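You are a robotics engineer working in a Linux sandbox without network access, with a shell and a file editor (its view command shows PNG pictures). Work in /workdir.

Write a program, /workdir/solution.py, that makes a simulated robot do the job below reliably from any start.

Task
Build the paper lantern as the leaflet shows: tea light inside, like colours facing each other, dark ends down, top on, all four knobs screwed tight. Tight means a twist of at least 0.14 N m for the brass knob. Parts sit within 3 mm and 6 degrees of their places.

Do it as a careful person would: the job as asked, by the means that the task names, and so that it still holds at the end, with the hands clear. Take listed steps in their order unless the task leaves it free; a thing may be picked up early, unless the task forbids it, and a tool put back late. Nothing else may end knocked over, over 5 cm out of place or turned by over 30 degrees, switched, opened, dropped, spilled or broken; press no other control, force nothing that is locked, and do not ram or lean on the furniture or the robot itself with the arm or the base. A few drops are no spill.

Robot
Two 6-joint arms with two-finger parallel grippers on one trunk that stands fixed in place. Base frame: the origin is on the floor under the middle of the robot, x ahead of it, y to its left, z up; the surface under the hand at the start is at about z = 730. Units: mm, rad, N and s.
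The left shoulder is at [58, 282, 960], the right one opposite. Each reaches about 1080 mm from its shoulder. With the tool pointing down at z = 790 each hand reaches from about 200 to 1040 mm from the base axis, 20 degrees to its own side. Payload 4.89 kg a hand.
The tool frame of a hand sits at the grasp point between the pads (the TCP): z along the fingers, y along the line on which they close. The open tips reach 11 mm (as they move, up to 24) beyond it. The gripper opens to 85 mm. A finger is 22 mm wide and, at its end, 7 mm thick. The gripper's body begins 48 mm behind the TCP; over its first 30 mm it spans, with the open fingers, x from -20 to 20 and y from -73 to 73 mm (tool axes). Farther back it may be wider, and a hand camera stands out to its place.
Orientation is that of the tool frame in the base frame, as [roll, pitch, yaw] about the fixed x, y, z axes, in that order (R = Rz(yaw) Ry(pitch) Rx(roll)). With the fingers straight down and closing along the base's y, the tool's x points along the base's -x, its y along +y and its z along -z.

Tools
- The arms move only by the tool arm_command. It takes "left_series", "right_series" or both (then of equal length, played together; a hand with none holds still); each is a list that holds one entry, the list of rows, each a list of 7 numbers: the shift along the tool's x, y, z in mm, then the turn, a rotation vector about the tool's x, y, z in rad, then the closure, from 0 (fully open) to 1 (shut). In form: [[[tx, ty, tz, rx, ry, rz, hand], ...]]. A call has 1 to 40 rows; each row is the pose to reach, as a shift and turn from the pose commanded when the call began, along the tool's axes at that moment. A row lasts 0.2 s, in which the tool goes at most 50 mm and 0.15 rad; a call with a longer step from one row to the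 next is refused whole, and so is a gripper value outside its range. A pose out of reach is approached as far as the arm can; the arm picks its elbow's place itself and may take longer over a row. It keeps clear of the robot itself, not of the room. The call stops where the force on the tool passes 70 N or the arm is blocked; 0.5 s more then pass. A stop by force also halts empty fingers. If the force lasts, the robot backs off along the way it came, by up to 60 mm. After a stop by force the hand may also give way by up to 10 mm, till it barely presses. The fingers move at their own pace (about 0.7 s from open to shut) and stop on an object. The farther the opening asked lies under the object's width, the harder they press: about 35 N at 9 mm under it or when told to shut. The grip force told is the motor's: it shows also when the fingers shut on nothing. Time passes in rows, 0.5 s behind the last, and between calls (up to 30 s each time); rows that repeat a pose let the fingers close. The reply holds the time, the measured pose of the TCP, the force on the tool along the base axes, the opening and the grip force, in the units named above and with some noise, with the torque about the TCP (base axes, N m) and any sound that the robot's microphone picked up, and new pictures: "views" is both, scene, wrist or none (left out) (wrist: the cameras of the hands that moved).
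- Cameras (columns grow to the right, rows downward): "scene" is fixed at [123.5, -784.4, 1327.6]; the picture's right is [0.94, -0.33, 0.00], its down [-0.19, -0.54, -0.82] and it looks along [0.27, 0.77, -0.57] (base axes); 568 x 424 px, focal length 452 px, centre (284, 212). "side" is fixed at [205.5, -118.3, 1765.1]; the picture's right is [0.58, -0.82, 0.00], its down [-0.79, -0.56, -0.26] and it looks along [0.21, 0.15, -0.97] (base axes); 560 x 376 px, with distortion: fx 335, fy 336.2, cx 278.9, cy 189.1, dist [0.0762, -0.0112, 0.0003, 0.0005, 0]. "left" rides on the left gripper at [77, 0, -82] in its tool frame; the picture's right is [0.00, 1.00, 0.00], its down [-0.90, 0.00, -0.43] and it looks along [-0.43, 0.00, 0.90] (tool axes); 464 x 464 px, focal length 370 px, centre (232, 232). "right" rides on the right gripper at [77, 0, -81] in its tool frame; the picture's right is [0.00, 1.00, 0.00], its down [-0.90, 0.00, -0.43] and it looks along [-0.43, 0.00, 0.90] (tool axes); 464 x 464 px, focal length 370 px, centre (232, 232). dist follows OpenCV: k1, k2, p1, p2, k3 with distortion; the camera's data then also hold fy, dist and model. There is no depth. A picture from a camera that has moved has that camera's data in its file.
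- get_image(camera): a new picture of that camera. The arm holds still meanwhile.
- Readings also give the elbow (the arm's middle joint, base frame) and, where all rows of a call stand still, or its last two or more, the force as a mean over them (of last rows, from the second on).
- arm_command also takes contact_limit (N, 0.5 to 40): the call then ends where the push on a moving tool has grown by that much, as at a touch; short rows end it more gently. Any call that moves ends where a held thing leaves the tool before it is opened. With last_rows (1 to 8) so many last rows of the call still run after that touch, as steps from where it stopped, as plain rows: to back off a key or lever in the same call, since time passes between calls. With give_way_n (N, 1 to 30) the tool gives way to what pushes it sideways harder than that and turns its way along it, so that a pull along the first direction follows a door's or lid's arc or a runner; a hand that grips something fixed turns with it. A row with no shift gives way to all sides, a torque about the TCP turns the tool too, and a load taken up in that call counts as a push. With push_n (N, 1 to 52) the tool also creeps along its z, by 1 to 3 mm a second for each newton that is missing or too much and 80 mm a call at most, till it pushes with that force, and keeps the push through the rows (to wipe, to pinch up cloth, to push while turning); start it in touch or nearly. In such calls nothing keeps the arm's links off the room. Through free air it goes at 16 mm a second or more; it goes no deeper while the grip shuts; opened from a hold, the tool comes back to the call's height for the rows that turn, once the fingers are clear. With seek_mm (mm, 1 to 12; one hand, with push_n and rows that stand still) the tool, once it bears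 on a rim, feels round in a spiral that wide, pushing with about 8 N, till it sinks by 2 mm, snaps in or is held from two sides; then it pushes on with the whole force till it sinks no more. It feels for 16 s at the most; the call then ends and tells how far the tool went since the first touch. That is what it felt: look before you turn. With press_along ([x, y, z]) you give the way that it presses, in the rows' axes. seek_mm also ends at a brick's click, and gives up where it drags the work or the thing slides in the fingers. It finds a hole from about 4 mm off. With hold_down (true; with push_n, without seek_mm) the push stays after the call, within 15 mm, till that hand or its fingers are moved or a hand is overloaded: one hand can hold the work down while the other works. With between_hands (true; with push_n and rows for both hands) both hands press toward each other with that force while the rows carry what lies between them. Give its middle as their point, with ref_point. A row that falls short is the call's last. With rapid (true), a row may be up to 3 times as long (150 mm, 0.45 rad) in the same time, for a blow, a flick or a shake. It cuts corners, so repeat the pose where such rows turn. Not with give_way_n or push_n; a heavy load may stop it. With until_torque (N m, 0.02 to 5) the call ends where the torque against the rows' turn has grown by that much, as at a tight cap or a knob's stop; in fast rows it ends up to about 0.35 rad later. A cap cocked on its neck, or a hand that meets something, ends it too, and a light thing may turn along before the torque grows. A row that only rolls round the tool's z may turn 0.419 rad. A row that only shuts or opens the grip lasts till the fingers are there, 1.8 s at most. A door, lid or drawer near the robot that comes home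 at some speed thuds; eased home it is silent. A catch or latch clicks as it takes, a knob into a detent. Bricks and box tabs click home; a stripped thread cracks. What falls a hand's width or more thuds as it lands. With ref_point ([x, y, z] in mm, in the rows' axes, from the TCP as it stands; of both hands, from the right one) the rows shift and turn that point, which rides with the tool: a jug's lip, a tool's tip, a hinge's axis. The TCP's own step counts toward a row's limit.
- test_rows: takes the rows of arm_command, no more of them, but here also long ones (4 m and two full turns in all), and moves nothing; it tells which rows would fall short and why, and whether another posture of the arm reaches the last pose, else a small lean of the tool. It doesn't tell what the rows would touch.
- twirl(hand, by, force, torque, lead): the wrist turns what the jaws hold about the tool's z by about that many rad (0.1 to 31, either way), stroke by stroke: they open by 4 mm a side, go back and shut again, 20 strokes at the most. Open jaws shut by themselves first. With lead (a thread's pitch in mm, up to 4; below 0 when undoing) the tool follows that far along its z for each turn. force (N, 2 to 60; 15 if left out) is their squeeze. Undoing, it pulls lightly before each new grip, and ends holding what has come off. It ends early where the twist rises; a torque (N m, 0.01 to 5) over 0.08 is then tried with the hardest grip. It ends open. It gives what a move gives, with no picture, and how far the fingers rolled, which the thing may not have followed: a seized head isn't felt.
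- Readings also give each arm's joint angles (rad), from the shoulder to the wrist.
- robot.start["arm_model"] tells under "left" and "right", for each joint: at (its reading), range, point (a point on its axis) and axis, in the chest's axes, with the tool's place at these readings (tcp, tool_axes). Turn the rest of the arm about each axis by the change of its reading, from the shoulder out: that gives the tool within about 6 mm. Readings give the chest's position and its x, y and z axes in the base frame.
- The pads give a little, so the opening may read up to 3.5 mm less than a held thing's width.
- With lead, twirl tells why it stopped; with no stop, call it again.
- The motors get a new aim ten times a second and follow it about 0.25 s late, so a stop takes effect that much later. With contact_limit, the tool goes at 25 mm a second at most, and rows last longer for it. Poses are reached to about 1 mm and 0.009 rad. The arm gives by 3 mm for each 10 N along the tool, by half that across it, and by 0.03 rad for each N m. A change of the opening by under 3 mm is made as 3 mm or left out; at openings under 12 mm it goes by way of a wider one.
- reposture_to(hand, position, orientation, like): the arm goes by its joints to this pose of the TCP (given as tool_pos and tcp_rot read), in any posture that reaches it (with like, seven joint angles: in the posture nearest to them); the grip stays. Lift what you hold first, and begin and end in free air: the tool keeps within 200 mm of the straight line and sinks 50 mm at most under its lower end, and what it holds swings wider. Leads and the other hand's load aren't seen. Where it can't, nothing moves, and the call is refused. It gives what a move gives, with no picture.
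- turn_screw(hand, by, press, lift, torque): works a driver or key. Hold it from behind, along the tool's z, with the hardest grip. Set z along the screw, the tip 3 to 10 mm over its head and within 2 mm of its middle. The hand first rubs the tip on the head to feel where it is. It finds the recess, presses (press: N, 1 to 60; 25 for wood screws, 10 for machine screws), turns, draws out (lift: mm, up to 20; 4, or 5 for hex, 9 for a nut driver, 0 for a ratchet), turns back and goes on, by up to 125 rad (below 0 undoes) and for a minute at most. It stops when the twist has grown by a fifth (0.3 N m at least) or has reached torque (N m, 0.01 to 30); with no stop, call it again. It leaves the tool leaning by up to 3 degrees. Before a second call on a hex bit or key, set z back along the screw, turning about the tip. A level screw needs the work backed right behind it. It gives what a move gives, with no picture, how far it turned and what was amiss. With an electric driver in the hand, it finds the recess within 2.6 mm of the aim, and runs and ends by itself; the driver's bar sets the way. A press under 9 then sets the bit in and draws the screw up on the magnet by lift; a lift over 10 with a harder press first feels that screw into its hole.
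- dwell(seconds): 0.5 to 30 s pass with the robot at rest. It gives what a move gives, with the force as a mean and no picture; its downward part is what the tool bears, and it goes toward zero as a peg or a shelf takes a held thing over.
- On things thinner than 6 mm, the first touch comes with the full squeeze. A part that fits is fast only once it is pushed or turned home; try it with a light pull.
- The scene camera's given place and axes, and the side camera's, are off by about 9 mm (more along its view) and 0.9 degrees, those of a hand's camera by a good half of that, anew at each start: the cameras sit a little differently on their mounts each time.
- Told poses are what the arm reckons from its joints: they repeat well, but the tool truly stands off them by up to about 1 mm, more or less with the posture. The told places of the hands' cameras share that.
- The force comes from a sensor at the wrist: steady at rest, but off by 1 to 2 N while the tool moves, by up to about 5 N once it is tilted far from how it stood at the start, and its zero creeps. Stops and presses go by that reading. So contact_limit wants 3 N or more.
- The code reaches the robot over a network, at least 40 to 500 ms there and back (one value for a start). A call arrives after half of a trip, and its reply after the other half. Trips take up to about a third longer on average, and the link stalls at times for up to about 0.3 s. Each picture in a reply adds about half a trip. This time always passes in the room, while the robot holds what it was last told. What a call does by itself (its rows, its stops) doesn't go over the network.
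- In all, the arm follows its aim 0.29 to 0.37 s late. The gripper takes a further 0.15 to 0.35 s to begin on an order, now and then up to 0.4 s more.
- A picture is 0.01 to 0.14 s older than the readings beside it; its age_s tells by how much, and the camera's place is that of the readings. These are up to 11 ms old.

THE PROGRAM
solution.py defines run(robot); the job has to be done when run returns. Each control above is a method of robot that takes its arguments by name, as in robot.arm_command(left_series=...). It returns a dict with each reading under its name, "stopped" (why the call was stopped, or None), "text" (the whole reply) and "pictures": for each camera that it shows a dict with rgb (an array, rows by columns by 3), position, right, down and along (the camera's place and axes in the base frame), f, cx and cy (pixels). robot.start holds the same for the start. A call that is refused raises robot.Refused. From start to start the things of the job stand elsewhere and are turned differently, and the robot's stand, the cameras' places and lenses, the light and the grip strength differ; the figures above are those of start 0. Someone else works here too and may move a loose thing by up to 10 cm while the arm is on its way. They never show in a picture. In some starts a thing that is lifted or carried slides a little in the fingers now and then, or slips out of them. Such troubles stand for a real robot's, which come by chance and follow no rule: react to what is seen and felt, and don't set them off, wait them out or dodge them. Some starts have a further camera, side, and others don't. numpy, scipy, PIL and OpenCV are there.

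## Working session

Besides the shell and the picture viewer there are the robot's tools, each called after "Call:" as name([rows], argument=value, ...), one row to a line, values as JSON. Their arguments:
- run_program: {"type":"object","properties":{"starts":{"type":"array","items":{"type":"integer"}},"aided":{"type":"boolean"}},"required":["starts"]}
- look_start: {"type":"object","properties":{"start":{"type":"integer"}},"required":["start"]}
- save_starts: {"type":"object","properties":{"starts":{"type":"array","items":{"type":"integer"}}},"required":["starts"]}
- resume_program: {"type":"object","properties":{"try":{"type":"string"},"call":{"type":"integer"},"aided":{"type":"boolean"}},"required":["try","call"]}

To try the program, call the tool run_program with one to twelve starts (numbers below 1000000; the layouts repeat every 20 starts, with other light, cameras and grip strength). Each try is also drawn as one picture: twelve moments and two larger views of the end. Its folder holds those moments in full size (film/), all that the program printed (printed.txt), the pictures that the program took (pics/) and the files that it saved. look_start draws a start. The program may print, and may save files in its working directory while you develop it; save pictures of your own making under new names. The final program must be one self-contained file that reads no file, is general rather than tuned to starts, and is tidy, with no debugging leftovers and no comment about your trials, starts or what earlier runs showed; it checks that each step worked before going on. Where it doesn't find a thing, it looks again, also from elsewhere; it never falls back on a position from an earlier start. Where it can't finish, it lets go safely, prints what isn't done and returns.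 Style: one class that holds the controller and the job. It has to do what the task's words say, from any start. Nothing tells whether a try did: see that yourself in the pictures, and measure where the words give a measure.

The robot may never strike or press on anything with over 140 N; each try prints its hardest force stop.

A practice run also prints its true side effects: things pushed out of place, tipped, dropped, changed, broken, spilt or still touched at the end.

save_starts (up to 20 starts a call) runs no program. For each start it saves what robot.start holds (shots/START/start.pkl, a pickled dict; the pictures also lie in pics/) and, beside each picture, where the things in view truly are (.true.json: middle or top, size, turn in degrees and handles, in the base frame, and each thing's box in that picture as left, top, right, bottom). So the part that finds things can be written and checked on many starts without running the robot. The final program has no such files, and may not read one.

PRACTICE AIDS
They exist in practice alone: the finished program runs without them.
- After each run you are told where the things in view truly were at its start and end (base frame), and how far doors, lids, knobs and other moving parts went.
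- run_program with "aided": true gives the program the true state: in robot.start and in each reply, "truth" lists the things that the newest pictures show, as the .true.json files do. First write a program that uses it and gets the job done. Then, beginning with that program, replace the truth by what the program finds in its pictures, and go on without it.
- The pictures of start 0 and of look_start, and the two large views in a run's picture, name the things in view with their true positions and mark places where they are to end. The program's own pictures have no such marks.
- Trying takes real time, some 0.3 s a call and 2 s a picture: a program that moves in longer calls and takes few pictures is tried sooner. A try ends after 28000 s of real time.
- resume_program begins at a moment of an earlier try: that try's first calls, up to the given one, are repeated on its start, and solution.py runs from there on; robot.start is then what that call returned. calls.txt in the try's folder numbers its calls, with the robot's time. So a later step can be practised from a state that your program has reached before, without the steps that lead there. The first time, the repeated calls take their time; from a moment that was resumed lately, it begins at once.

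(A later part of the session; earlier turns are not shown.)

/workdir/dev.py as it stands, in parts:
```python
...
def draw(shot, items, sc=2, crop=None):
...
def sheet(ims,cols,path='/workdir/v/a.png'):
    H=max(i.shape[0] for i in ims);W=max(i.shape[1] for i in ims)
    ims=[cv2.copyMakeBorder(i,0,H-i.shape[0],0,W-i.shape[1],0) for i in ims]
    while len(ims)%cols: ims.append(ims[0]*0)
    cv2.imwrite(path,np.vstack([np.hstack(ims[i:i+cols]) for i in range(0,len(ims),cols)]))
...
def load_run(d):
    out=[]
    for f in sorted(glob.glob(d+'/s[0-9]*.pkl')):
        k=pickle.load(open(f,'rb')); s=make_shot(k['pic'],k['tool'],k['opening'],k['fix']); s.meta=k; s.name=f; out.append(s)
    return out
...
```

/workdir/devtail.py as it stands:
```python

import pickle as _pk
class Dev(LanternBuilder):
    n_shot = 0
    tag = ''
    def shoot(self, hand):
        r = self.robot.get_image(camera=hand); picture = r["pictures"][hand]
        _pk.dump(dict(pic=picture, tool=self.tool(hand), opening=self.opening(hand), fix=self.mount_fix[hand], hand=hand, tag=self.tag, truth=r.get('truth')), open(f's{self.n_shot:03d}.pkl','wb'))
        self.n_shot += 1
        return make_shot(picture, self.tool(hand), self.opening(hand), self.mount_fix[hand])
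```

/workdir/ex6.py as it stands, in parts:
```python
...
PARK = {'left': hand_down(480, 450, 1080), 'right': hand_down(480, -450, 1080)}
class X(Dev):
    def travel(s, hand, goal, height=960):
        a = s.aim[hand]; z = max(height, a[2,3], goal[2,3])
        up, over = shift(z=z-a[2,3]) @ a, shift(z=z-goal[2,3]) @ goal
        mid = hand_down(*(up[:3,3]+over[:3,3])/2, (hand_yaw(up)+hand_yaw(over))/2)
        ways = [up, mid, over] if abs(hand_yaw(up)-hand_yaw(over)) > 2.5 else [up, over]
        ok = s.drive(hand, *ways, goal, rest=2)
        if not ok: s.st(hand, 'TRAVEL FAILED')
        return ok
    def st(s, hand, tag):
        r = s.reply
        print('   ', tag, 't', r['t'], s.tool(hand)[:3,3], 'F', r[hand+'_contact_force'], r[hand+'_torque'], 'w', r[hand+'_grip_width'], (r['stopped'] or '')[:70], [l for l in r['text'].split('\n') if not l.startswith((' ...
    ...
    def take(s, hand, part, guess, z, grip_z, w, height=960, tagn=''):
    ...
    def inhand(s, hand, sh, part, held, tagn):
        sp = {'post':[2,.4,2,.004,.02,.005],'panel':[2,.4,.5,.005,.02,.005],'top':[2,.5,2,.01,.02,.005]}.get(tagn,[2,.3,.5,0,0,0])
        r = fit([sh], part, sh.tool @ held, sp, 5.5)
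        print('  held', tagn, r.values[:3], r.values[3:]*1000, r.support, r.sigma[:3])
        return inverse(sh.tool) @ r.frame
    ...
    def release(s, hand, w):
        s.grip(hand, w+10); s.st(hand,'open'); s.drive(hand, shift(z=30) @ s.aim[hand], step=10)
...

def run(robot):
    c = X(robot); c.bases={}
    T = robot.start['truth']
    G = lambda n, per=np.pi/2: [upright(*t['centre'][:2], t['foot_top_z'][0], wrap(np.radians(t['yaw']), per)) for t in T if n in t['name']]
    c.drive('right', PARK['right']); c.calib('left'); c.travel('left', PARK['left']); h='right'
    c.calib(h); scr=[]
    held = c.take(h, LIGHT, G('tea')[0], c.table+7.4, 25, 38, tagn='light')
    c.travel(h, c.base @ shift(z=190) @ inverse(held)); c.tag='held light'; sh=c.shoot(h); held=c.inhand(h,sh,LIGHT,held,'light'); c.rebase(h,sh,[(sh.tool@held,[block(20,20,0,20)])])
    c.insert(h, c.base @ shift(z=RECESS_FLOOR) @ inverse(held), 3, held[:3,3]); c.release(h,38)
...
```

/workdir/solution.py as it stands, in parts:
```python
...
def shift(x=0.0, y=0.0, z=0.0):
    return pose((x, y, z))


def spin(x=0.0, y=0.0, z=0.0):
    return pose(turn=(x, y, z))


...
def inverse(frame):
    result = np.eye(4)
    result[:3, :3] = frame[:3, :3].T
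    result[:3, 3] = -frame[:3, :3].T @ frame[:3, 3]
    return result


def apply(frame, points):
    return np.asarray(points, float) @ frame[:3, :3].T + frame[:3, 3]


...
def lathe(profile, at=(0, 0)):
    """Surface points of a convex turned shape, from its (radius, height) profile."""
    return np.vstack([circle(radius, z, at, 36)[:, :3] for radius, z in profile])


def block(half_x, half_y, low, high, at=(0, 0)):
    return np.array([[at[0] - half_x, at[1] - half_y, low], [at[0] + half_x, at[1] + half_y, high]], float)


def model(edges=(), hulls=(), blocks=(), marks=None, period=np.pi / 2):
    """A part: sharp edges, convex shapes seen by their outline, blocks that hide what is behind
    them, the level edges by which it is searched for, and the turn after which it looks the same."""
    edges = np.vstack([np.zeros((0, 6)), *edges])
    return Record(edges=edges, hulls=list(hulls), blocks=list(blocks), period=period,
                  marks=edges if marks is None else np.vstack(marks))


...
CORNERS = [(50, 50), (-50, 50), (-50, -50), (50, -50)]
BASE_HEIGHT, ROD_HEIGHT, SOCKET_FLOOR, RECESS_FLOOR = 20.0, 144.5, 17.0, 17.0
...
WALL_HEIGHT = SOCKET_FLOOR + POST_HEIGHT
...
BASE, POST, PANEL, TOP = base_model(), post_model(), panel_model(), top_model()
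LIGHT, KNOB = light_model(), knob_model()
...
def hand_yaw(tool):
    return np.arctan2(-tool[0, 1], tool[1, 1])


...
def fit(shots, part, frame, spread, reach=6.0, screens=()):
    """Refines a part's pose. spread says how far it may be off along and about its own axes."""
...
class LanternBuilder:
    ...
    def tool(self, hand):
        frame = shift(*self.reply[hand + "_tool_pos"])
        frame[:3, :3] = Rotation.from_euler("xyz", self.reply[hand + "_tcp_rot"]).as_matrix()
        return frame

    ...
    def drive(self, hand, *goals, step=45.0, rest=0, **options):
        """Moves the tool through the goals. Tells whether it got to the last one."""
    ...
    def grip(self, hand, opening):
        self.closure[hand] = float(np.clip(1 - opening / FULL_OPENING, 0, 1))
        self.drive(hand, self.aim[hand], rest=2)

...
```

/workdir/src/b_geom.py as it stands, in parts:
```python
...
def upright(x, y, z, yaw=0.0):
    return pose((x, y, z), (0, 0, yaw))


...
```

View /workdir/runs/008_start1/film.png

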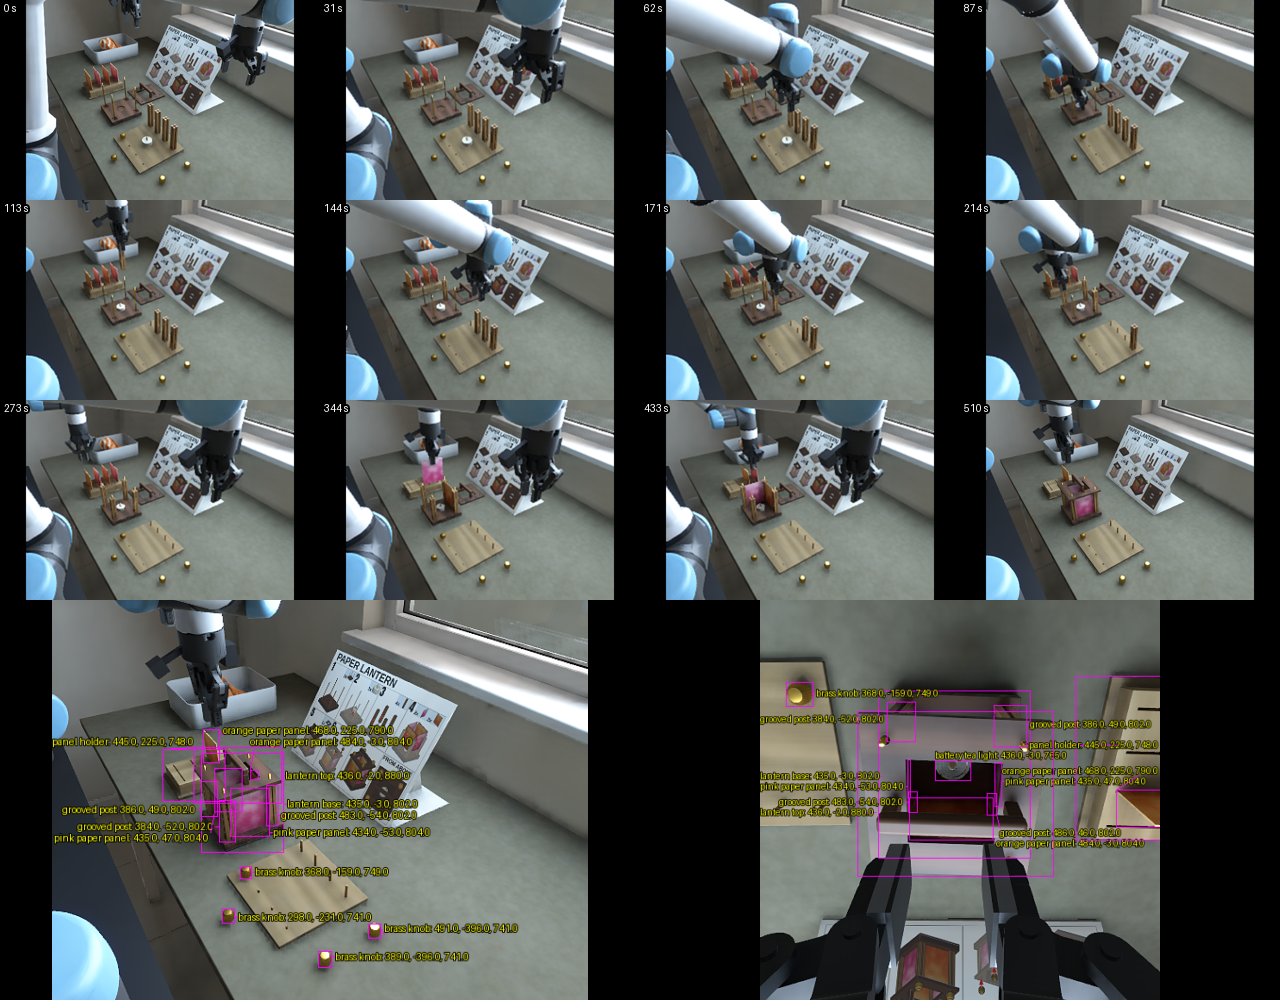

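```bash
cd /workdir && tail -3 runs/008_start1/calls.txt && python3 - <<'E'
s=open('ex6.py').read()
open('ex6base.py','w').write(s[:s.index('def run(robot)')])
E
cat > ex7.py <<'E'
def run(robot):
    c = X(robot); vars(c).update(_pk.load(open('/workdir/runs/008_start1/lid.pkl','rb'))); c.n_shot=0
    h='right'; top=c.lid
    RODS = model(hulls=[lathe([(2.3,7),(2.5,ROD_HEIGHT-WALL_HEIGHT-1.3),(1.2,ROD_HEIGHT-WALL_HEIGHT)],at) for at in CORNERS], blocks=TOP.blocks)
    for k, (g, at) in enumerate(zip(c.knobs, CORNERS)):
        g = shift(*g[:3,3])
        held = c.take(h, KNOB, g, c.table-730.6+g[2,3], 28, 21, tagn='knob')
        c.travel(h, shift(*apply(top,(*at,40))) @ shift(25) @ inverse(held), 980); c.tag='held knob'; sh=c.shoot(h); held=c.inhand(h,sh,KNOB,held,'knob')
        scr=[(sh.tool@held,[block(11,11,0,22)])]
        r = fit([sh], TOP, top, [3,3,1,0,0,.03], 5.5, scr); top=r.frame; print('  top', r.values, r.support, top[:3,3])
        r = fit([sh], RODS, top, [.5,.5,.3,0,0,.005], 2.5, scr); print('  rods', r.values, r.support, r.count)
        g = shift(*apply(r.frame,(*at,0))[:2], c.table+ROD_HEIGHT) @ inverse(held)
        c.drive(h, shift(z=4)@g, step=15, rest=1); print((c.tool(h)-g)[:3,3])
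        c.drive(h, shift(z=-14)@c.aim[h], step=1, contact_limit=4); c.st(h, f'touch {(c.tool(h)-g)[:3,3]}'); c.shoot(h)
        if k%2:
            for i in range(2):
                a=c.aim[h]; c.drive(h, a@spin(z=1.2), push_n=4); c.st(h, f'roll {(c.tool(h)-g)[:3,3]}')
        for i in range(6):
            c.reply = robot.twirl(hand=h, by=31, lead=0.8, torque=0.2); c.aim[h]=c.tool(h); c.st(h, f'twirl {(c.tool(h)-g)[:3,3]} {hand_yaw(c.tool(h)):.2f}'); c.shoot(h)
            if c.reply['stopped'] or 'twist' in c.reply['text']: break
        print(c.reply['stopped'], [ (t['centre'],t['yaw']) for t in c.reply.get('truth',[]) if 'knob' in t['name']])
        c.release(h,21)
    c.travel(h, PARK[h])
E
cat src/[a-f]_*.py devtail.py ex6base.py ex7.py > solution.py
```

```text
229 505.1 s arm_command
230 509.2 s arm_command
231 509.5 s get_image
```

Call:
resume_program(try="008_start1", call=231, aided=true)

```text
start 1: the program crashed; ended at 905 s after 48 calls; force stops 0; side effects: none; picture: runs/009_start1/film.png
truly, at the start (base frame, mm): lantern base middle [435.0, -3.0, 802.0], turned -92.0 degrees; battery tea light middle [431.0, -233.0, 756.0], turned -89.0 degrees; grooved post middle [495.0, -157.0, 793.0], turned -89.0 degrees; grooved post middle [496.0, -207.0, 793.0], turned -89.0 degrees; grooved post middle [496.0, -257.0, 793.0], turned -89.0 degrees; grooved post middle [497.0, -307.0, 793.0], turned -89.0 degrees; orange paper panel middle [379.0, 227.0, 790.0], turned -91.0 degrees; pink paper panel middle [424.0, 226.0, 790.0], turned -91.0 degrees; orange paper panel middle [469.0, 225.0, 790.0], turned -91.0 degrees; pink paper panel middle [514.0, 224.0, 790.0], turned -91.0 degrees; lantern top middle [602.0,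 61.0, 753.0], turned -90.0 degrees; brass knob middle [368.0, -159.0, 749.0], turned -89.0 degrees; brass knob middle [389.0, -396.0, 741.0], turned -53.0 degrees; brass knob middle [298.0, -231.0, 741.0], turned 128.0 degrees; brass knob middle [491.0, -396.0, 741.0], turned 92.0 degrees; lantern leaflet middle [790.0, 11.0, 863.0], turned -91.0 degrees
truly, at the end (base frame, mm): lantern base middle [436.0, -3.0, 802.0], turned -92.0 degrees; battery tea light middle [437.0, -3.0, 765.0], turned -91.0 degrees; grooved post middle [487.0, 46.0, 802.0], turned -92.0 degrees; grooved post middle [484.0, -54.0, 802.0], turned -90.0 degrees; grooved post middle [387.0, 49.0, 802.0], turned -92.0 degrees; grooved post middle [385.0, -52.0, 802.0], turned -92.0 degrees; orange paper panel middle [485.0, -3.0, 804.0], turned 88.0 degrees; pink paper panel middle [437.0, 47.0, 804.0], turned 178.0 degrees; orange paper panel middle [468.0, 225.0, 790.0], turned -91.0 degrees; pink paper panel middle [435.0, -53.0, 804.0], turned 179.0 degrees; lantern top middle [436.0, -2.0, 880.0], turned -92.0 degrees; brass knob middle [484.0, -54.0, 876.0], turned -119.0 degrees; brass knob middle [487.0, 46.0, 876.0], turned -108.0 degrees; brass knob middle [296.0, -283.0, 741.0], turned 130.0 degrees; brass knob middle [491.0, -396.0, 741.0], turned 92.0 degrees; post holder middle [434.0, -233.0, 749.0], turned -89.0 degrees
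41.0], -53.0), ([298.0, -231.0, 741.0], 128.0), ([491.0, -396.0, 741.0], 92.0)]
    open t 705.1 [484.6 -54.5 896.6] F [-0.6, 0.1, -0.1] [-0.01, -0.08, 0.01] w 31.7  
  look knob [ 389.09 -396.61  730.37] 0.0 1.0
  look knob [ 389.2  -396.71  730.38] 0.0 0.7899428
    down t 716.6 [ 389.8 -397.2  758.4] F [-0.8, -0.1, 1.1] [0.01, -0.1, 0.02] w 39.6  
    grip t 718.7 [ 389.6 -397.1  758.5] F [-0.3, 0.0, 0.5] [0.01, -0.01, 0.01] w 20.8  
    lift t 721.2 [ 389.2 -396.9  798.2] F [-0.4, 0.1, -0.4] [-0.01, -0.06, 0.01] w 20.8  
  held knob [-0.66 -0.37  0.  ] [] 0.6603484 [0.36 0.17 0.43]
  top [ 0.5   0.39 -0.04 -0.  ] 0.8137598 [436.05  -3.84 858.14]
  rods [-0.01 -0.24 -0.03  0.  ] 0.5625 9.0
[-0.4   0.11  3.3 ]
    touch [-0.5   0.31 -0.9 ] t 730.4 [488.1  44.7 902.7] F [-0.5, 0.1, -0.2] [-0.01, -0.04, 0.03] w 20.8 stopped in row 8 (right hand): the force on the tool changed by as muc 
    roll [-0.8   0.21 -5.3 ] t 733.5 [487.8  44.6 898.3] F [-1.7, -1.1, 5.7] [0.02, -0.01, 0.04] w 20.8  
    roll [-1.2   0.31 -5.4 ] t 736.2 [487.4  44.7 898.2] F [-3.3, 0.8, 5.5] [0.0, 0.03, 0.05] w 20.8  
    twirl [-1.    1.61 -6.1 ] -2.05 t 797.2 [487.6  46.  897.5] F [-0.8, 0.2, 0.6] [-0.04, -0.11, 0.0] w 31.7  ['fingers rolled: 15.359', 'strokes: 6']
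    twirl [-1.5   0.81 -8.  ] -2.05 t 859.4 [487.1  45.2 895.6] F [-0.1, -0.6, 0.4] [0.1, -0.01, -0.01] w 31.4  ['fingers rolled: 15.708', 'strokes: 6']
    twirl [-1.3   1.31 -8.8 ] 0.17 t 895.6 [487.3  45.7 894.8] F [-0.5, -0.2, 0.2] [0.02, -0.06, 0.01] w 31.4 the twist at the wrist rose to the torque asked for ['fingers rolled: 4.974', 'strokes: 4']
the twist at the wrist rose to the torque asked for [([484.0, -54.0, 876.0], -119.0), ([487.0, 46.0, 876.0], -108.0), ([298.0, -231.0, 741.0], 128.0), ([491.0, -396.0, 741.0], 92.0)]
    open t 897.5 [487.3  45.7 894.8] F [-0.6, -0.4, 0.3] [0.06, -0.09, 0.01] w 31.4  
  look knob [ 297.38 -231.6   730.37] 0.0 1.0
Traceback (most recent call last):
  File "solution.py", line 641, in run
    held = c.take(h, KNOB, g, c.table-730.6+g[2,3], 28, 21, tagn='knob')
  File "solution.py", line 568, in take
    r = find(sh, part, z, f[:3,3], 12, yaw, 0.12, scr)[0]; f = r.frame
        ~~~~~~~~~~~~~~~~~~~~~~~~~~~~~~~~~~~~~~~~~~~~~~^^^
IndexError: list index out of range
```

```bash
cd /workdir && cut -c1-260 runs/009_start1/printed.txt | head -18; cat runs/009_start1/calls.txt | tail -8; python3 - <<'E'
from dev import *
S=load_run('runs/009_start1')
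print([(i,s.meta['tag']) for i,s in enumerate(S)])
sheet([draw(S[i],[],1.3) for i in (2,3,4,6,len(S)-2,len(S)-1)],3)
E
```

```text
  look knob [ 367.72 -159.68  738.37] 0.0 1.0
  look knob [ 367.83 -159.61  738.37] 0.0 0.85618174
    down t 519.3 [ 367.5 -159.3  766.5] F [0.5, 0.2, 0.8] [-0.04, 0.1, 0.01] w 38.9  
    grip t 521.4 [ 367.5 -159.3  766.5] F [-0.2, 0.0, 0.7] [-0.02, 0.02, 0.02] w 20.8  
    lift t 523.9 [ 367.5 -159.6  806.2] F [0.0, 0.3, -0.4] [-0.04, 0.02, 0.0] w 20.8  
  held knob [-0.11 -0.22 -0.07] [] 0.6304348 [0.33 0.13 0.39]
  top [ 0.28 -0.09  0.44 -0.  ] 0.79130054 [435.68  -3.32 858.17]
  rods [-0.13 -0.19 -0.02  0.  ] 0.8888889 16.0
[ 0.02 -0.32  4.22]
    touch [-0.18 -0.22 -5.38] t 532.4 [483.3 -54.6 898.3] F [0.0, 0.0, 0.3] [0.03, 0.04, 0.01] w 20.8 stopped in row 12 (right hand): the force on the tool changed by as mu 
    twirl [-0.18 -0.92 -6.68] -2.11 t 596.0 [483.3 -55.3 897. ] F [0.2, -0.4, 0.4] [0.04, 0.04, 0.01] w 31.7  ['fingers rolled: 17.802', 'strokes: 7']
    twirl [ 0.42 -1.02 -7.18] -2.12 t 658.3 [483.9 -55.4 896.5] F [-0.2, -0.4, 0.4] [0.04, -0.02, 0.0] w 31.7  ['fingers rolled: 15.708', 'strokes: 6']
    twirl [ 1.22 -0.12 -7.08] 1.25 t 703.2 [484.7 -54.5 896.6] F [-0.5, 0.1, 0.3] [-0.02, -0.06, 0.01] w 31.7 the twist at the wrist rose to the torque asked for ['fingers rolled: 4.416', 'strokes: 5']
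the twist at the wrist rose to the torque asked for [([484.0, -55.0, 876.0], -119.0), ([389.0, -396.0, 741.0], -53.0), ([298.0, -231.0, 741.0], 128.0), ([491.0, -396.0, 741.0], 92.0)]
    open t 705.1 [484.6 -54.5 896.6] F [-0.6, 0.1, -0.1] [-0.01, -0.08, 0.01] w 31.7  
  look knob [ 389.09 -396.61  730.37] 0.0 1.0
  look knob [ 389.2  -396.71  730.38] 0.0 0.7899428
    down t 716.6 [ 389.8 -397.2  758.4] F [-0.8, -0.1, 1.1] [0.01, -0.1, 0.02] w 39.6  
272 895.6 s twirl
273 895.9 s get_image
274 897.5 s arm_command
275 898.9 s arm_command
276 902.2 s arm_command
277 902.5 s get_image
278 904.9 s arm_command
279 905.2 s get_image
[(0, 'look knob'), (1, 'look knob'), (2, 'held knob'), (3, 'held knob'), (4, 'held knob'), (5, 'held knob'), (6, 'held knob'), (7, 'look knob'), (8, 'look knob'), (9, 'held knob'), (10, 'held knob'), (11, 'held knob'), (12, 'held knob'), (13, 'held knob'), (14, 'look knob'), (15, 'look knob')]
```

View /workdir/v/a.png

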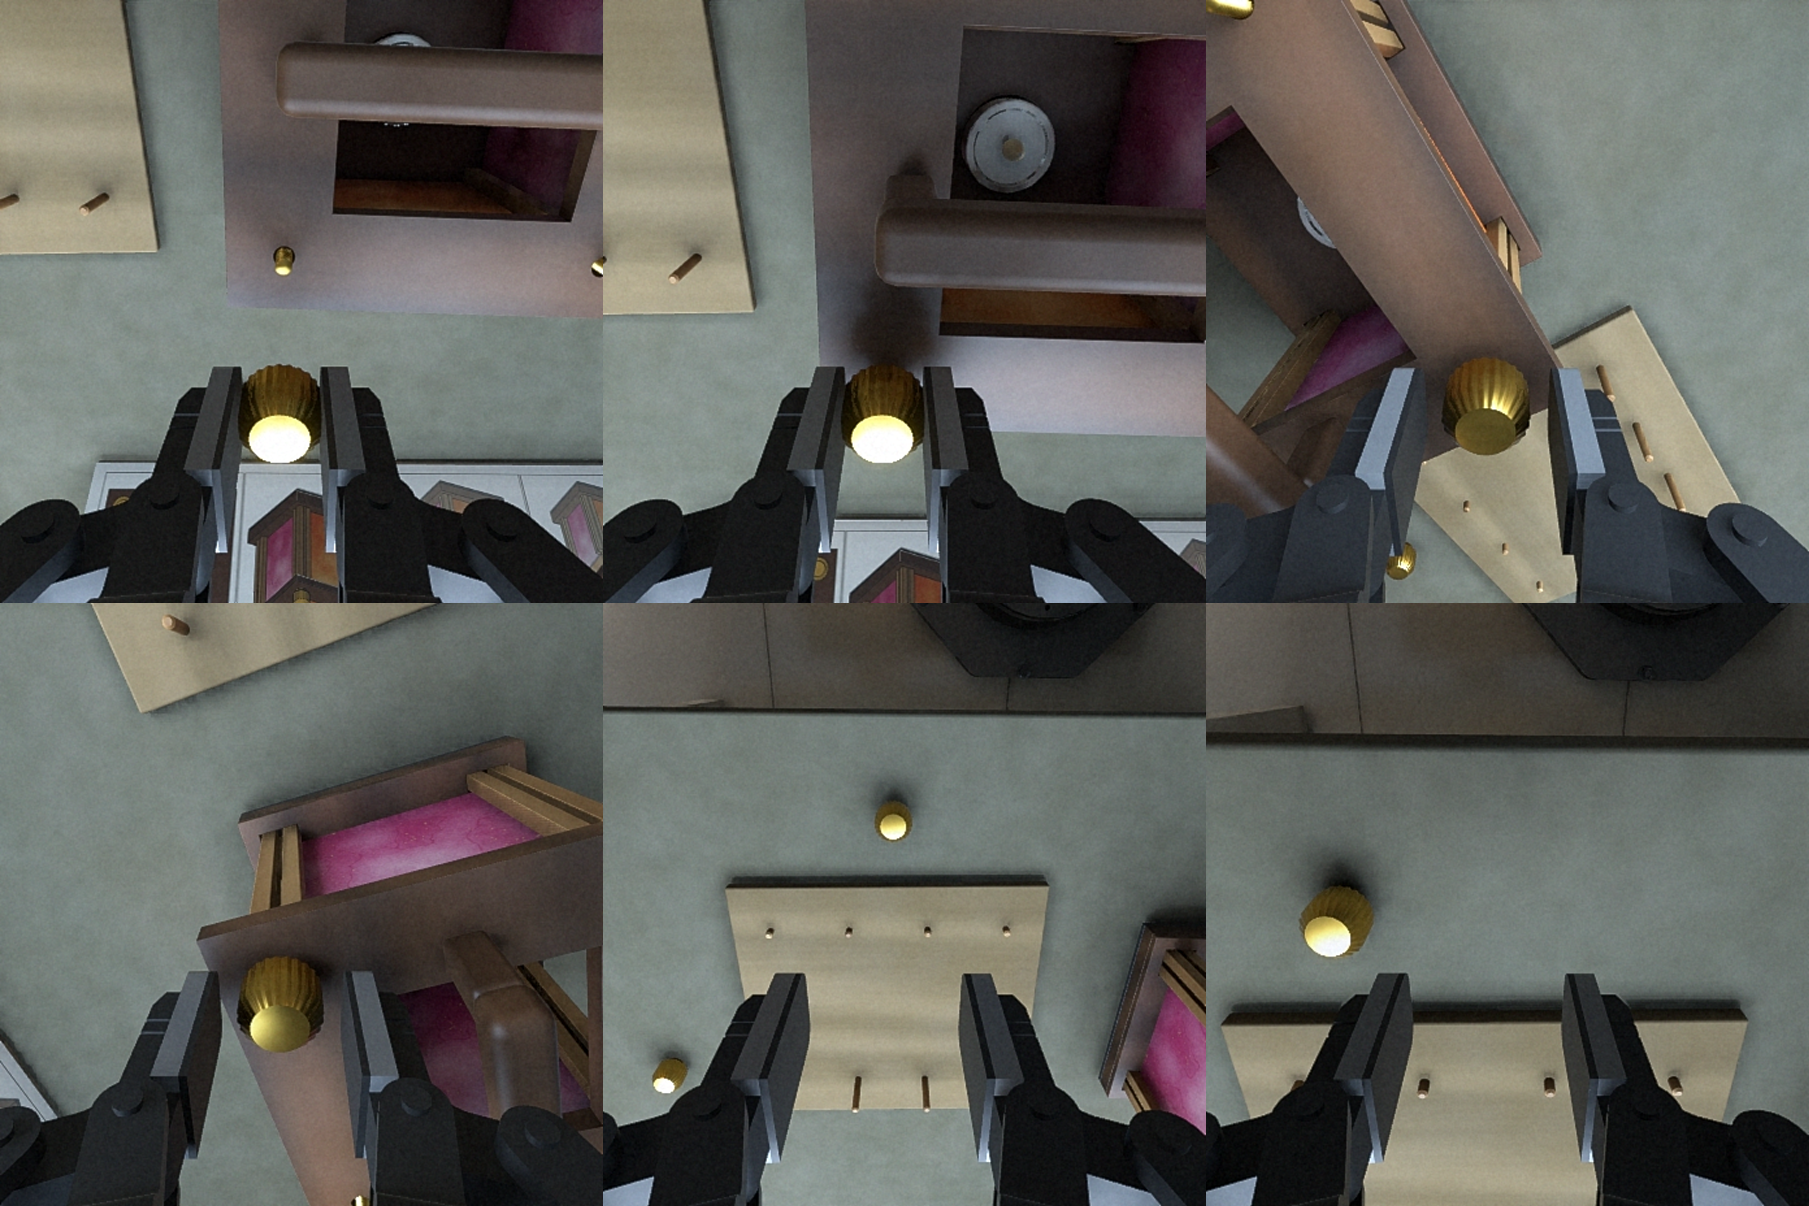

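```bash
cd /workdir && cat > ex8.py <<'E'
def run(robot):
    c = X(robot); h='right'
    c.closure[h]=1-31.4/85
    r=robot.dwell(seconds=2); print(r['text'])
    c.grip(h,0)
    def tq():
        r=robot.dwell(seconds=1); c.reply=r; return r['right_torque'], r['right_contact_force'], round(hand_yaw(c.tool(h)),3)
    print('grip', tq())
    for i in range(22):
        c.reply = robot.arm_command(right_series=[[[0,0,0,0,0,0.02,1],[0,0,0,0,0,0.04,1]]]); hd=c.reply.get('heard')
        t=tq(); print(i, t, hd, c.reply.get('heard'))
        if i%7==6: print([ (t['name'][:8],t['yaw']) for t in robot.get_image(camera='right')['truth'] if 'knob' in t['name'] or 'base' in t['name']])
E
cat src/[a-f]_*.py devtail.py ex6base.py ex8.py > solution.py
```

```text
(no output)
```

Call:
resume_program(try="009_start1", call=273, aided=true)

```text
start 1: the program ran to its end; ended at 971 s after 50 calls; force stops 0; side effects: lantern knob1 is still touched; picture: runs/010_start1/film.png
truly, at the start (base frame, mm): lantern base middle [435.0, -3.0, 802.0], turned -92.0 degrees; battery tea light middle [431.0, -233.0, 756.0], turned -89.0 degrees; grooved post middle [495.0, -157.0, 793.0], turned -89.0 degrees; grooved post middle [496.0, -207.0, 793.0], turned -89.0 degrees; grooved post middle [496.0, -257.0, 793.0], turned -89.0 degrees; grooved post middle [497.0, -307.0, 793.0], turned -89.0 degrees; orange paper panel middle [379.0, 227.0, 790.0], turned -91.0 degrees; pink paper panel middle [424.0, 226.0, 790.0], turned -91.0 degrees; orange paper panel middle [469.0, 225.0, 790.0], turned -91.0 degrees; pink paper panel middle [514.0, 224.0, 790.0], turned -91.0 degrees; lantern top middle [602.0, 61.0, 753.0], turned -90.0 degrees; brass knob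 middle [368.0, -159.0, 749.0], turned -89.0 degrees; brass knob middle [389.0, -396.0, 741.0], turned -53.0 degrees; brass knob middle [298.0, -231.0, 741.0], turned 128.0 degrees; brass knob middle [491.0, -396.0, 741.0], turned 92.0 degrees; lantern leaflet middle [790.0, 11.0, 863.0], turned -91.0 degrees
truly, at the end (base frame, mm): lantern base middle [436.0, -3.0, 802.0], turned -92.0 degrees; battery tea light middle [436.0, -3.0, 765.0], turned -91.0 degrees; grooved post middle [487.0, 45.0, 802.0], turned -92.0 degrees; grooved post middle [484.0, -54.0, 802.0], turned -91.0 degrees; grooved post middle [387.0, 49.0, 802.0], turned -92.0 degrees; grooved post middle [384.0, -51.0, 802.0], turned -92.0 degrees; orange paper panel middle [485.0, -4.0, 804.0], turned 88.0 degrees; pink paper panel middle [437.0, 47.0, 804.0], turned 178.0 degrees; orange paper panel middle [468.0, 225.0, 790.0], turned -91.0 degrees; pink paper panel middle [434.0, -53.0, 804.0], turned 178.0 degrees; lantern top middle [436.0, -2.0, 880.0], turned -93.0 degrees; brass knob middle [484.0, -55.0, 876.0], turned -119.0 degrees; brass knob middle [488.0, 45.0, 876.0], turned -121.0 degrees; brass knob middle [298.0, -231.0, 741.0], turned 128.0 degrees; brass knob middle [491.0, -396.0, 741.0], turned 92.0 degrees; panel holder middle [445.0, 225.0, 748.0], turned -91.0 degrees
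 [-0.4, -0.213, 0.0, 1.92, 1.705, 1.566, -0.398]
left_elbow: [-20.0, 379.0, 1374.9]
right_tool_pos: [487.3, 45.6, 895.0]
right_tcp_rot: [-3.135, 0.016, -2.971]
right_contact_force: [-0.3, -0.2, 0.0]
right_mean force: [-0.47, -0.13, 0.32]
right_torque: [0.04, -0.03, 0.01]
right_grip_width: 31.4
right_grasp_force: 0.1
right_joint angles: [0.62, 0.445, 0.0, 1.684, 2.142, 1.583, 0.449]
right_elbow: [205.3, -307.9, 1343.8]
chest position: [-0.1, -0.1, 960.1]
chest axes: [[1.0, 0.0, 0.0], [0.0, 1.0, 0.0], [0.0, 0.0, 1.0]]
grip ([0.09, 0.04, -0.08], [-0.3, 0.2, 0.5], np.float64(0.17))
0 ([-0.08, -0.16, -0.03], [-0.5, 0.1, 0.6], np.float64(0.131)) None None
1 ([-0.02, -0.03, 0.1], [-0.2, 0.7, 0.5], np.float64(0.095)) None None
2 ([-0.08, -0.15, 0.1], [-1.2, -0.9, 1.2], np.float64(0.056)) None None
3 ([0.03, -0.09, 0.11], [-0.5, -0.8, 1.2], np.float64(0.016)) None None
4 ([0.18, -0.07, 0.1], [-0.9, -0.8, 0.8], np.float64(-0.023)) None None
5 ([0.03, -0.15, 0.16], [-0.8, -1.6, 1.3], np.float64(-0.062)) None None
6 ([0.09, -0.01, 0.15], [-0.6, 0.2, 0.1], np.float64(-0.107)) None None
[('lantern ', -92.0), ('brass kn', -119.0), ('brass kn', -114.0), ('brass kn', 128.0), ('brass kn', 92.0)]
7 ([0.02, -0.1, 0.14], [-0.6, -0.9, 0.8], np.float64(-0.138)) None None
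8 ([0.14, 0.01, 0.12], [0.2, 0.0, 0.4], np.float64(-0.182)) None None
9 ([0.06, -0.12, 0.18], [-1.2, -0.4, 0.7], np.float64(-0.226)) None None
10 ([-0.01, -0.16, 0.17], [-1.2, 0.0, 0.4], np.float64(-0.262)) None None
11 ([0.0, -0.22, 0.18], [-1.5, 0.5, 0.2], np.float64(-0.301)) None None
12 ([0.17, -0.1, 0.13], [-1.6, -0.5, 0.9], np.float64(-0.342)) None None
13 ([0.04, -0.17, 0.15], [-1.4, -0.8, 1.2], np.float64(-0.383)) None None
[('lantern ', -92.0), ('brass kn', -119.0), ('brass kn', -119.0), ('brass kn', 128.0), ('brass kn', 92.0)]
14 ([0.13, -0.07, 0.17], [-1.3, -1.1, 1.8], np.float64(-0.421)) None None
15 ([-0.01, -0.07, 0.15], [0.7, 0.3, 0.0], np.float64(-0.459)) None None
16 ([0.05, 0.0, 0.18], [0.1, -0.4, 0.4], np.float64(-0.501)) None None
17 ([0.09, -0.13, 0.16], [-1.0, -0.4, 0.9], np.float64(-0.545)) None None
18 ([0.0, -0.1, 0.12], [-0.3, 0.0, 0.3], np.float64(-0.582)) None None
19 ([0.04, -0.09, 0.11], [0.6, 0.5, 0.0], np.float64(-0.624)) None None
20 ([-0.11, -0.01, -0.03], [0.3, 0.6, 0.3], np.float64(-0.667)) None None
[('lantern ', -92.0), ('brass kn', -119.0), ('brass kn', -121.0), ('brass kn', 128.0), ('brass kn', 92.0)]
21 ([0.05, -0.06, 0.03], [0.1, 0.5, 0.3], np.float64(-0.702)) None None
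```

```bash
cd /workdir && cat runs/010_start1/printed.txt | cut -c1-200
```

```text
t: 898.7
left_tool_pos: [479.0, 450.1, 1079.3]
left_tcp_rot: [-3.136, -0.002, -3.14]
left_contact_force: [0.0, 0.1, 0.1]
left_mean force: [0.13, 0.12, 0.31]
left_torque: [0.01, 0.0, -0.01]
left_grip_width: 29.7
left_grasp_force: 0.0
left_joint angles: [-0.4, -0.213, 0.0, 1.92, 1.705, 1.566, -0.398]
left_elbow: [-20.0, 379.0, 1374.9]
right_tool_pos: [487.3, 45.6, 895.0]
right_tcp_rot: [-3.135, 0.016, -2.971]
right_contact_force: [-0.3, -0.2, 0.0]
right_mean force: [-0.47, -0.13, 0.32]
right_torque: [0.04, -0.03, 0.01]
right_grip_width: 31.4
right_grasp_force: 0.1
right_joint angles: [0.62, 0.445, 0.0, 1.684, 2.142, 1.583, 0.449]
right_elbow: [205.3, -307.9, 1343.8]
chest position: [-0.1, -0.1, 960.1]
chest axes: [[1.0, 0.0, 0.0], [0.0, 1.0, 0.0], [0.0, 0.0, 1.0]]
grip ([0.09, 0.04, -0.08], [-0.3, 0.2, 0.5], np.float64(0.17))
0 ([-0.08, -0.16, -0.03], [-0.5, 0.1, 0.6], np.float64(0.131)) None None
1 ([-0.02, -0.03, 0.1], [-0.2, 0.7, 0.5], np.float64(0.095)) None None
2 ([-0.08, -0.15, 0.1], [-1.2, -0.9, 1.2], np.float64(0.056)) None None
3 ([0.03, -0.09, 0.11], [-0.5, -0.8, 1.2], np.float64(0.016)) None None
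4 ([0.18, -0.07, 0.1], [-0.9, -0.8, 0.8], np.float64(-0.023)) None None
5 ([0.03, -0.15, 0.16], [-0.8, -1.6, 1.3], np.float64(-0.062)) None None
6 ([0.09, -0.01, 0.15], [-0.6, 0.2, 0.1], np.float64(-0.107)) None None
[('lantern ', -92.0), ('brass kn', -119.0), ('brass kn', -114.0), ('brass kn', 128.0), ('brass kn', 92.0)]
7 ([0.02, -0.1, 0.14], [-0.6, -0.9, 0.8], np.float64(-0.138)) None None
8 ([0.14, 0.01, 0.12], [0.2, 0.0, 0.4], np.float64(-0.182)) None None
9 ([0.06, -0.12, 0.18], [-1.2, -0.4, 0.7], np.float64(-0.226)) None None
10 ([-0.01, -0.16, 0.17], [-1.2, 0.0, 0.4], np.float64(-0.262)) None None
11 ([0.0, -0.22, 0.18], [-1.5, 0.5, 0.2], np.float64(-0.301)) None None
12 ([0.17, -0.1, 0.13], [-1.6, -0.5, 0.9], np.float64(-0.342)) None None
13 ([0.04, -0.17, 0.15], [-1.4, -0.8, 1.2], np.float64(-0.383)) None None
[('lantern ', -92.0), ('brass kn', -119.0), ('brass kn', -119.0), ('brass kn', 128.0), ('brass kn', 92.0)]
14 ([0.13, -0.07, 0.17], [-1.3, -1.1, 1.8], np.float64(-0.421)) None None
15 ([-0.01, -0.07, 0.15], [0.7, 0.3, 0.0], np.float64(-0.459)) None None
16 ([0.05, 0.0, 0.18], [0.1, -0.4, 0.4], np.float64(-0.501)) None None
17 ([0.09, -0.13, 0.16], [-1.0, -0.4, 0.9], np.float64(-0.545)) None None
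18 ([0.0, -0.1, 0.12], [-0.3, 0.0, 0.3], np.float64(-0.582)) None None
19 ([0.04, -0.09, 0.11], [0.6, 0.5, 0.0], np.float64(-0.624)) None None
20 ([-0.11, -0.01, -0.03], [0.3, 0.6, 0.3], np.float64(-0.667)) None None
[('lantern ', -92.0), ('brass kn', -119.0), ('brass kn', -121.0), ('brass kn', 128.0), ('brass kn', 92.0)]
21 ([0.05, -0.06, 0.03], [0.1, 0.5, 0.3], np.float64(-0.702)) None None
```

```bash
cd /workdir && cat > ex8.py <<'E'
def run(robot):
    c = X(robot); h='right'
    def ky():
        return [t['yaw'] for t in robot.get_image(camera='right')['truth'] if 'knob' in t['name'] and abs(t['centre'][1]-45)<10][0]
    c.grip(h,0); print('grip', c.reply['right_torque'], c.reply['right_grasp_force'], ky())
    def go(n, d):
        for i in range(n):
            c.reply = r = robot.arm_command(right_series=[[[0,0,0,0,0,d,1]]])
            print(f"{np.degrees(hand_yaw(c.tool(h))):.1f} knob {ky()} tz {r['right_torque'][2]} w {r['right_grip_width']} g {r['right_grasp_force']}", r.get('heard') or '')
    go(22,-0.05); print('--'); go(40,0.05)
    for tq in (0.2,0.25,0.3,0.4):
        c.reply = robot.twirl(hand=h, by=3, lead=0.8, torque=tq, force=60); c.st(h, f'twirl {tq} {ky()}')
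E
cat src/[a-f]_*.py devtail.py ex6base.py ex8.py > solution.py
```

```text
(no output)
```

Call:
resume_program(try="009_start1", call=273, aided=true)

```text
start 1: the program ran to its end; ended at 1069 s after 134 calls; force stops 0; side effects: none; picture: runs/011_start1/film.png
truly, at the start (base frame, mm): lantern base middle [435.0, -3.0, 802.0], turned -92.0 degrees; battery tea light middle [431.0, -233.0, 756.0], turned -89.0 degrees; grooved post middle [495.0, -157.0, 793.0], turned -89.0 degrees; grooved post middle [496.0, -207.0, 793.0], turned -89.0 degrees; grooved post middle [496.0, -257.0, 793.0], turned -89.0 degrees; grooved post middle [497.0, -307.0, 793.0], turned -89.0 degrees; orange paper panel middle [379.0, 227.0, 790.0], turned -91.0 degrees; pink paper panel middle [424.0, 226.0, 790.0], turned -91.0 degrees; orange paper panel middle [469.0, 225.0, 790.0], turned -91.0 degrees; pink paper panel middle [514.0, 224.0, 790.0], turned -91.0 degrees; lantern top middle [602.0, 61.0, 753.0], turned -90.0 degrees; brass knob middle [368.0, -159.0, 749.0], turned -89.0 degrees; brass knob middle [389.0, -396.0, 741.0], turned -53.0 degrees; brass knob middle [298.0, -231.0, 741.0], turned 128.0 degrees; brass knob middle [491.0, -396.0, 741.0], turned 92.0 degrees; lantern leaflet middle [790.0, 11.0, 863.0], turned -91.0 degrees
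truly, at the end (base frame, mm): lantern base middle [436.0, -3.0, 802.0], turned -92.0 degrees; battery tea light middle [437.0, -3.0, 765.0], turned -91.0 degrees; grooved post middle [487.0, 46.0, 802.0], turned -92.0 degrees; grooved post middle [484.0, -54.0, 802.0], turned -91.0 degrees; grooved post middle [387.0, 49.0, 802.0], turned -92.0 degrees; grooved post middle [384.0, -52.0, 802.0], turned -92.0 degrees; orange paper panel middle [485.0, -4.0, 804.0], turned 88.0 degrees; pink paper panel middle [437.0, 47.0, 804.0], turned 178.0 degrees; orange paper panel middle [468.0, 225.0, 790.0], turned -91.0 degrees; pink paper panel middle [435.0, -53.0, 804.0], turned 178.0 degrees; lantern top middle [436.0, -2.0, 880.0], turned -93.0 degrees; brass knob middle [484.0, -55.0, 876.0], turned -119.0 degrees; brass knob middle [488.0, 45.0, 876.0], turned -122.0 degrees; brass knob middle [298.0, -231.0, 741.0], turned 128.0 degrees; brass knob middle [491.0, -396.0, 741.0], turned 92.0 degrees; panel holder middle [445.0, 225.0, 748.0], turned -91.0 degrees
 44.4 
64.0 knob -53.0 tz -0.03 w 20.8 g 45.1 
66.8 knob -50.0 tz -0.02 w 20.8 g 44.4 
69.9 knob -46.0 tz -0.01 w 20.8 g 44.6 
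72.6 knob -44.0 tz -0.01 w 20.8 g 45.1 
--
70.0 knob -46.0 tz 0.02 w 20.8 g 44.8 
67.1 knob -49.0 tz 0.03 w 20.8 g 44.5 
64.3 knob -52.0 tz 0.04 w 20.8 g 43.9 
61.6 knob -54.0 tz 0.02 w 20.8 g 44.4 
58.4 knob -57.0 tz 0.03 w 20.8 g 45.0 
55.8 knob -60.0 tz 0.05 w 20.8 g 44.4 
53.0 knob -63.0 tz 0.04 w 20.8 g 45.0 
50.0 knob -65.0 tz 0.04 w 20.8 g 44.8 
47.0 knob -68.0 tz 0.06 w 20.8 g 44.8 
44.4 knob -70.0 tz 0.09 w 20.8 g 45.2 
41.4 knob -73.0 tz 0.06 w 20.8 g 44.5 
38.7 knob -76.0 tz 0.08 w 20.8 g 44.7 
35.6 knob -79.0 tz 0.08 w 20.8 g 45.4 
32.9 knob -81.0 tz 0.09 w 20.8 g 44.8 
30.0 knob -84.0 tz 0.1 w 20.5 g 44.6 
27.3 knob -86.0 tz 0.12 w 20.5 g 44.7 
24.4 knob -88.0 tz 0.16 w 20.5 g 45.3 
21.6 knob -91.0 tz 0.17 w 20.5 g 44.6 
18.6 knob -93.0 tz 0.17 w 20.5 g 44.5 
16.2 knob -95.0 tz 0.19 w 20.5 g 44.7 
13.2 knob -98.0 tz 0.22 w 20.5 g 45.0 
10.3 knob -100.0 tz 0.25 w 20.5 g 44.0 
7.6 knob -103.0 tz 0.25 w 20.5 g 44.8 
4.7 knob -105.0 tz 0.29 w 20.5 g 45.4 
2.0 knob -108.0 tz 0.3 w 20.5 g 44.5 
-0.7 knob -110.0 tz 0.4 w 20.5 g 44.5 
-3.6 knob -112.0 tz 0.4 w 20.5 g 44.5 
-6.4 knob -114.0 tz 0.45 w 20.5 g 44.6 
-9.5 knob -115.0 tz 0.43 w 20.1 g 44.9 
-12.1 knob -115.0 tz 0.35 w 20.5 g 44.6 
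-15.0 knob -116.0 tz 0.38 w 20.5 g 45.2 
-18.0 knob -116.0 tz 0.38 w 20.8 g 45.0 
-21.0 knob -117.0 tz 0.35 w 20.8 g 45.1 
-23.8 knob -117.0 tz 0.29 w 20.8 g 44.5 
-26.6 knob -118.0 tz 0.23 w 20.8 g 44.4 
-29.7 knob -118.0 tz 0.19 w 20.8 g 45.1 
-32.7 knob -118.0 tz 0.17 w 20.8 g 44.7 
-35.8 knob -118.0 tz 0.13 w 20.8 g 44.7 
-38.5 knob -118.0 tz 0.06 w 20.5 g 44.8 
-41.4 knob -118.0 tz 0.06 w 20.5 g 44.9 
    twirl 0.2 -118.0 t 1004.0 [487.4  45.7 894.8] F [-0.7, -0.5, 0.3] [0.08, -0.1, 0.0] w 30.7 the twist at the wrist rose to the torque asked for ['fingers rolled: 0.017', 'strokes: 2']
    twirl 0.25 -118.0 t 1017.9 [487.4  45.6 894.8] F [-0.8, -0.3, 0.1] [0.04, -0.1, 0.0] w 30.0 the twist at the wrist rose to the torque asked for ['fingers rolled: 0.0', 'strokes: 2']
    twirl 0.3 -118.0 t 1031.8 [487.5  45.6 894.9] F [-1.1, -0.6, 0.0] [0.1, -0.15, 0.0] w 30.0 the twist at the wrist rose to the torque asked for ['fingers rolled: 0.0', 'strokes: 2']
    twirl 0.4 -122.0 t 1068.5 [487.6  45.6 895.2] F [-1.1, -0.7, 0.5] [0.09, -0.14, 0.01] w 30.0 the twist at the wrist rose to the torque asked for ['fingers rolled: 1.414', 'strokes: 4']
```

```bash
cd /workdir && cat runs/011_start1/printed.txt | cut -c1-220 | head -45
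```

```text
grip [0.06, -0.01, -0.04] 44.4 -108.0
12.4 knob -105.0 tz -0.18 w 20.8 g 45.2 
15.3 knob -102.0 tz -0.26 w 20.8 g 44.7 
17.9 knob -100.0 tz -0.2 w 20.8 g 44.5 
21.1 knob -97.0 tz -0.21 w 20.8 g 44.1 
23.6 knob -94.0 tz -0.11 w 20.8 g 44.9 
26.9 knob -91.0 tz 0.0 w 20.8 g 44.6 
29.7 knob -88.0 tz -0.11 w 20.8 g 44.6 
32.6 knob -85.0 tz -0.1 w 20.8 g 44.8 
35.3 knob -82.0 tz -0.07 w 20.8 g 44.8 
38.2 knob -80.0 tz -0.06 w 20.8 g 45.0 
41.4 knob -76.0 tz -0.04 w 20.8 g 44.3 
44.1 knob -74.0 tz -0.06 w 20.8 g 44.6 
46.8 knob -71.0 tz -0.04 w 20.8 g 44.8 
49.8 knob -68.0 tz -0.03 w 20.8 g 44.6 
52.9 knob -64.0 tz -0.02 w 20.8 g 44.5 
55.4 knob -62.0 tz -0.02 w 20.8 g 45.0 
58.4 knob -59.0 tz -0.03 w 20.8 g 45.2 
61.2 knob -56.0 tz -0.04 w 20.8 g 44.4 
64.0 knob -53.0 tz -0.03 w 20.8 g 45.1 
66.8 knob -50.0 tz -0.02 w 20.8 g 44.4 
69.9 knob -46.0 tz -0.01 w 20.8 g 44.6 
72.6 knob -44.0 tz -0.01 w 20.8 g 45.1 
--
70.0 knob -46.0 tz 0.02 w 20.8 g 44.8 
67.1 knob -49.0 tz 0.03 w 20.8 g 44.5 
64.3 knob -52.0 tz 0.04 w 20.8 g 43.9 
61.6 knob -54.0 tz 0.02 w 20.8 g 44.4 
58.4 knob -57.0 tz 0.03 w 20.8 g 45.0 
55.8 knob -60.0 tz 0.05 w 20.8 g 44.4 
53.0 knob -63.0 tz 0.04 w 20.8 g 45.0 
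50.0 knob -65.0 tz 0.04 w 20.8 g 44.8 
47.0 knob -68.0 tz 0.06 w 20.8 g 44.8 
44.4 knob -70.0 tz 0.09 w 20.8 g 45.2 
41.4 knob -73.0 tz 0.06 w 20.8 g 44.5 
38.7 knob -76.0 tz 0.08 w 20.8 g 44.7 
35.6 knob -79.0 tz 0.08 w 20.8 g 45.4 
32.9 knob -81.0 tz 0.09 w 20.8 g 44.8 
30.0 knob -84.0 tz 0.1 w 20.5 g 44.6 
27.3 knob -86.0 tz 0.12 w 20.5 g 44.7 
24.4 knob -88.0 tz 0.16 w 20.5 g 45.3 
21.6 knob -91.0 tz 0.17 w 20.5 g 44.6 
18.6 knob -93.0 tz 0.17 w 20.5 g 44.5 
16.2 knob -95.0 tz 0.19 w 20.5 g 44.7 
13.2 knob -98.0 tz 0.22 w 20.5 g 45.0 
```

```bash
cd /workdir && cat > g7.py <<'E'
from dev import *
import json
S=load_run('runs/006_start5')
print([(i,s.meta['tag']) for i,s in enumerate(S)])
for n in range(20):
    T={}
    import glob
    for f in glob.glob(f'shots/{n}/pics/*.true.json'):
        d=json.load(open(f)); d=d if isinstance(d,list) else d.get('things',d)
        for t in d: T[(t['name'],tuple(t['centre']))]=t
    L=[t for t in T.values() if 'leaflet' in t['name']]
    if n==0: print({t['name']:t for t in T.values()}.get('lantern leaflet'))
    if not L: print(n,'no leaflet'); continue
    L=L[0]; F=upright(*L['centre'][:2],0,np.radians(L['yaw']))
    def rel(name): return [tuple(apply(inverse(F),t['centre'])[:2].round().astype(int).tolist()) for t in T.values() if name in t['name']]
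    print(n,L['centre'],L['yaw'],'top',rel('lantern top'),'knobs',[k for k in rel('knob') if k[1]>-260], 'posts',[k for k in rel('grooved') if k[1]>-230][:4])
E
python3 g7.py
```

```text
[(0, 'survey'), (1, 'survey'), (2, 'calib'), (3, 'calib'), (4, 'calib'), (5, 'calib'), (6, 'calib'), (7, 'calib'), (8, 'grooved post'), (9, 'grooved post'), (10, 'battery tea light'), (11, 'brass knob'), (12, 'survey'), (13, 'survey'), (14, 'calib'), (15, 'calib'), (16, 'calib'), (17, 'calib'), (18, 'calib'), (19, 'calib'), (20, 'orange paper panel'), (21, 'orange paper panel'), (22, 'pink paper panel'), (23, 'pink paper panel'), (24, 'lantern top')]
None
0 no leaflet
1 [790.0, 11.0, 863.0] -91.0 top [(-47, -189)] knobs [] posts []
2 no leaflet
3 no leaflet
4 no leaflet
5 no leaflet
6 no leaflet
7 no leaflet
8 no leaflet
9 no leaflet
10 no leaflet
11 [767.0, 75.0, 863.0] -81.0 top [(-65, -216)] knobs [] posts []
12 no leaflet
13 no leaflet
14 no leaflet
15 no leaflet
16 no leaflet
17 no leaflet
18 no leaflet
19 no leaflet
```

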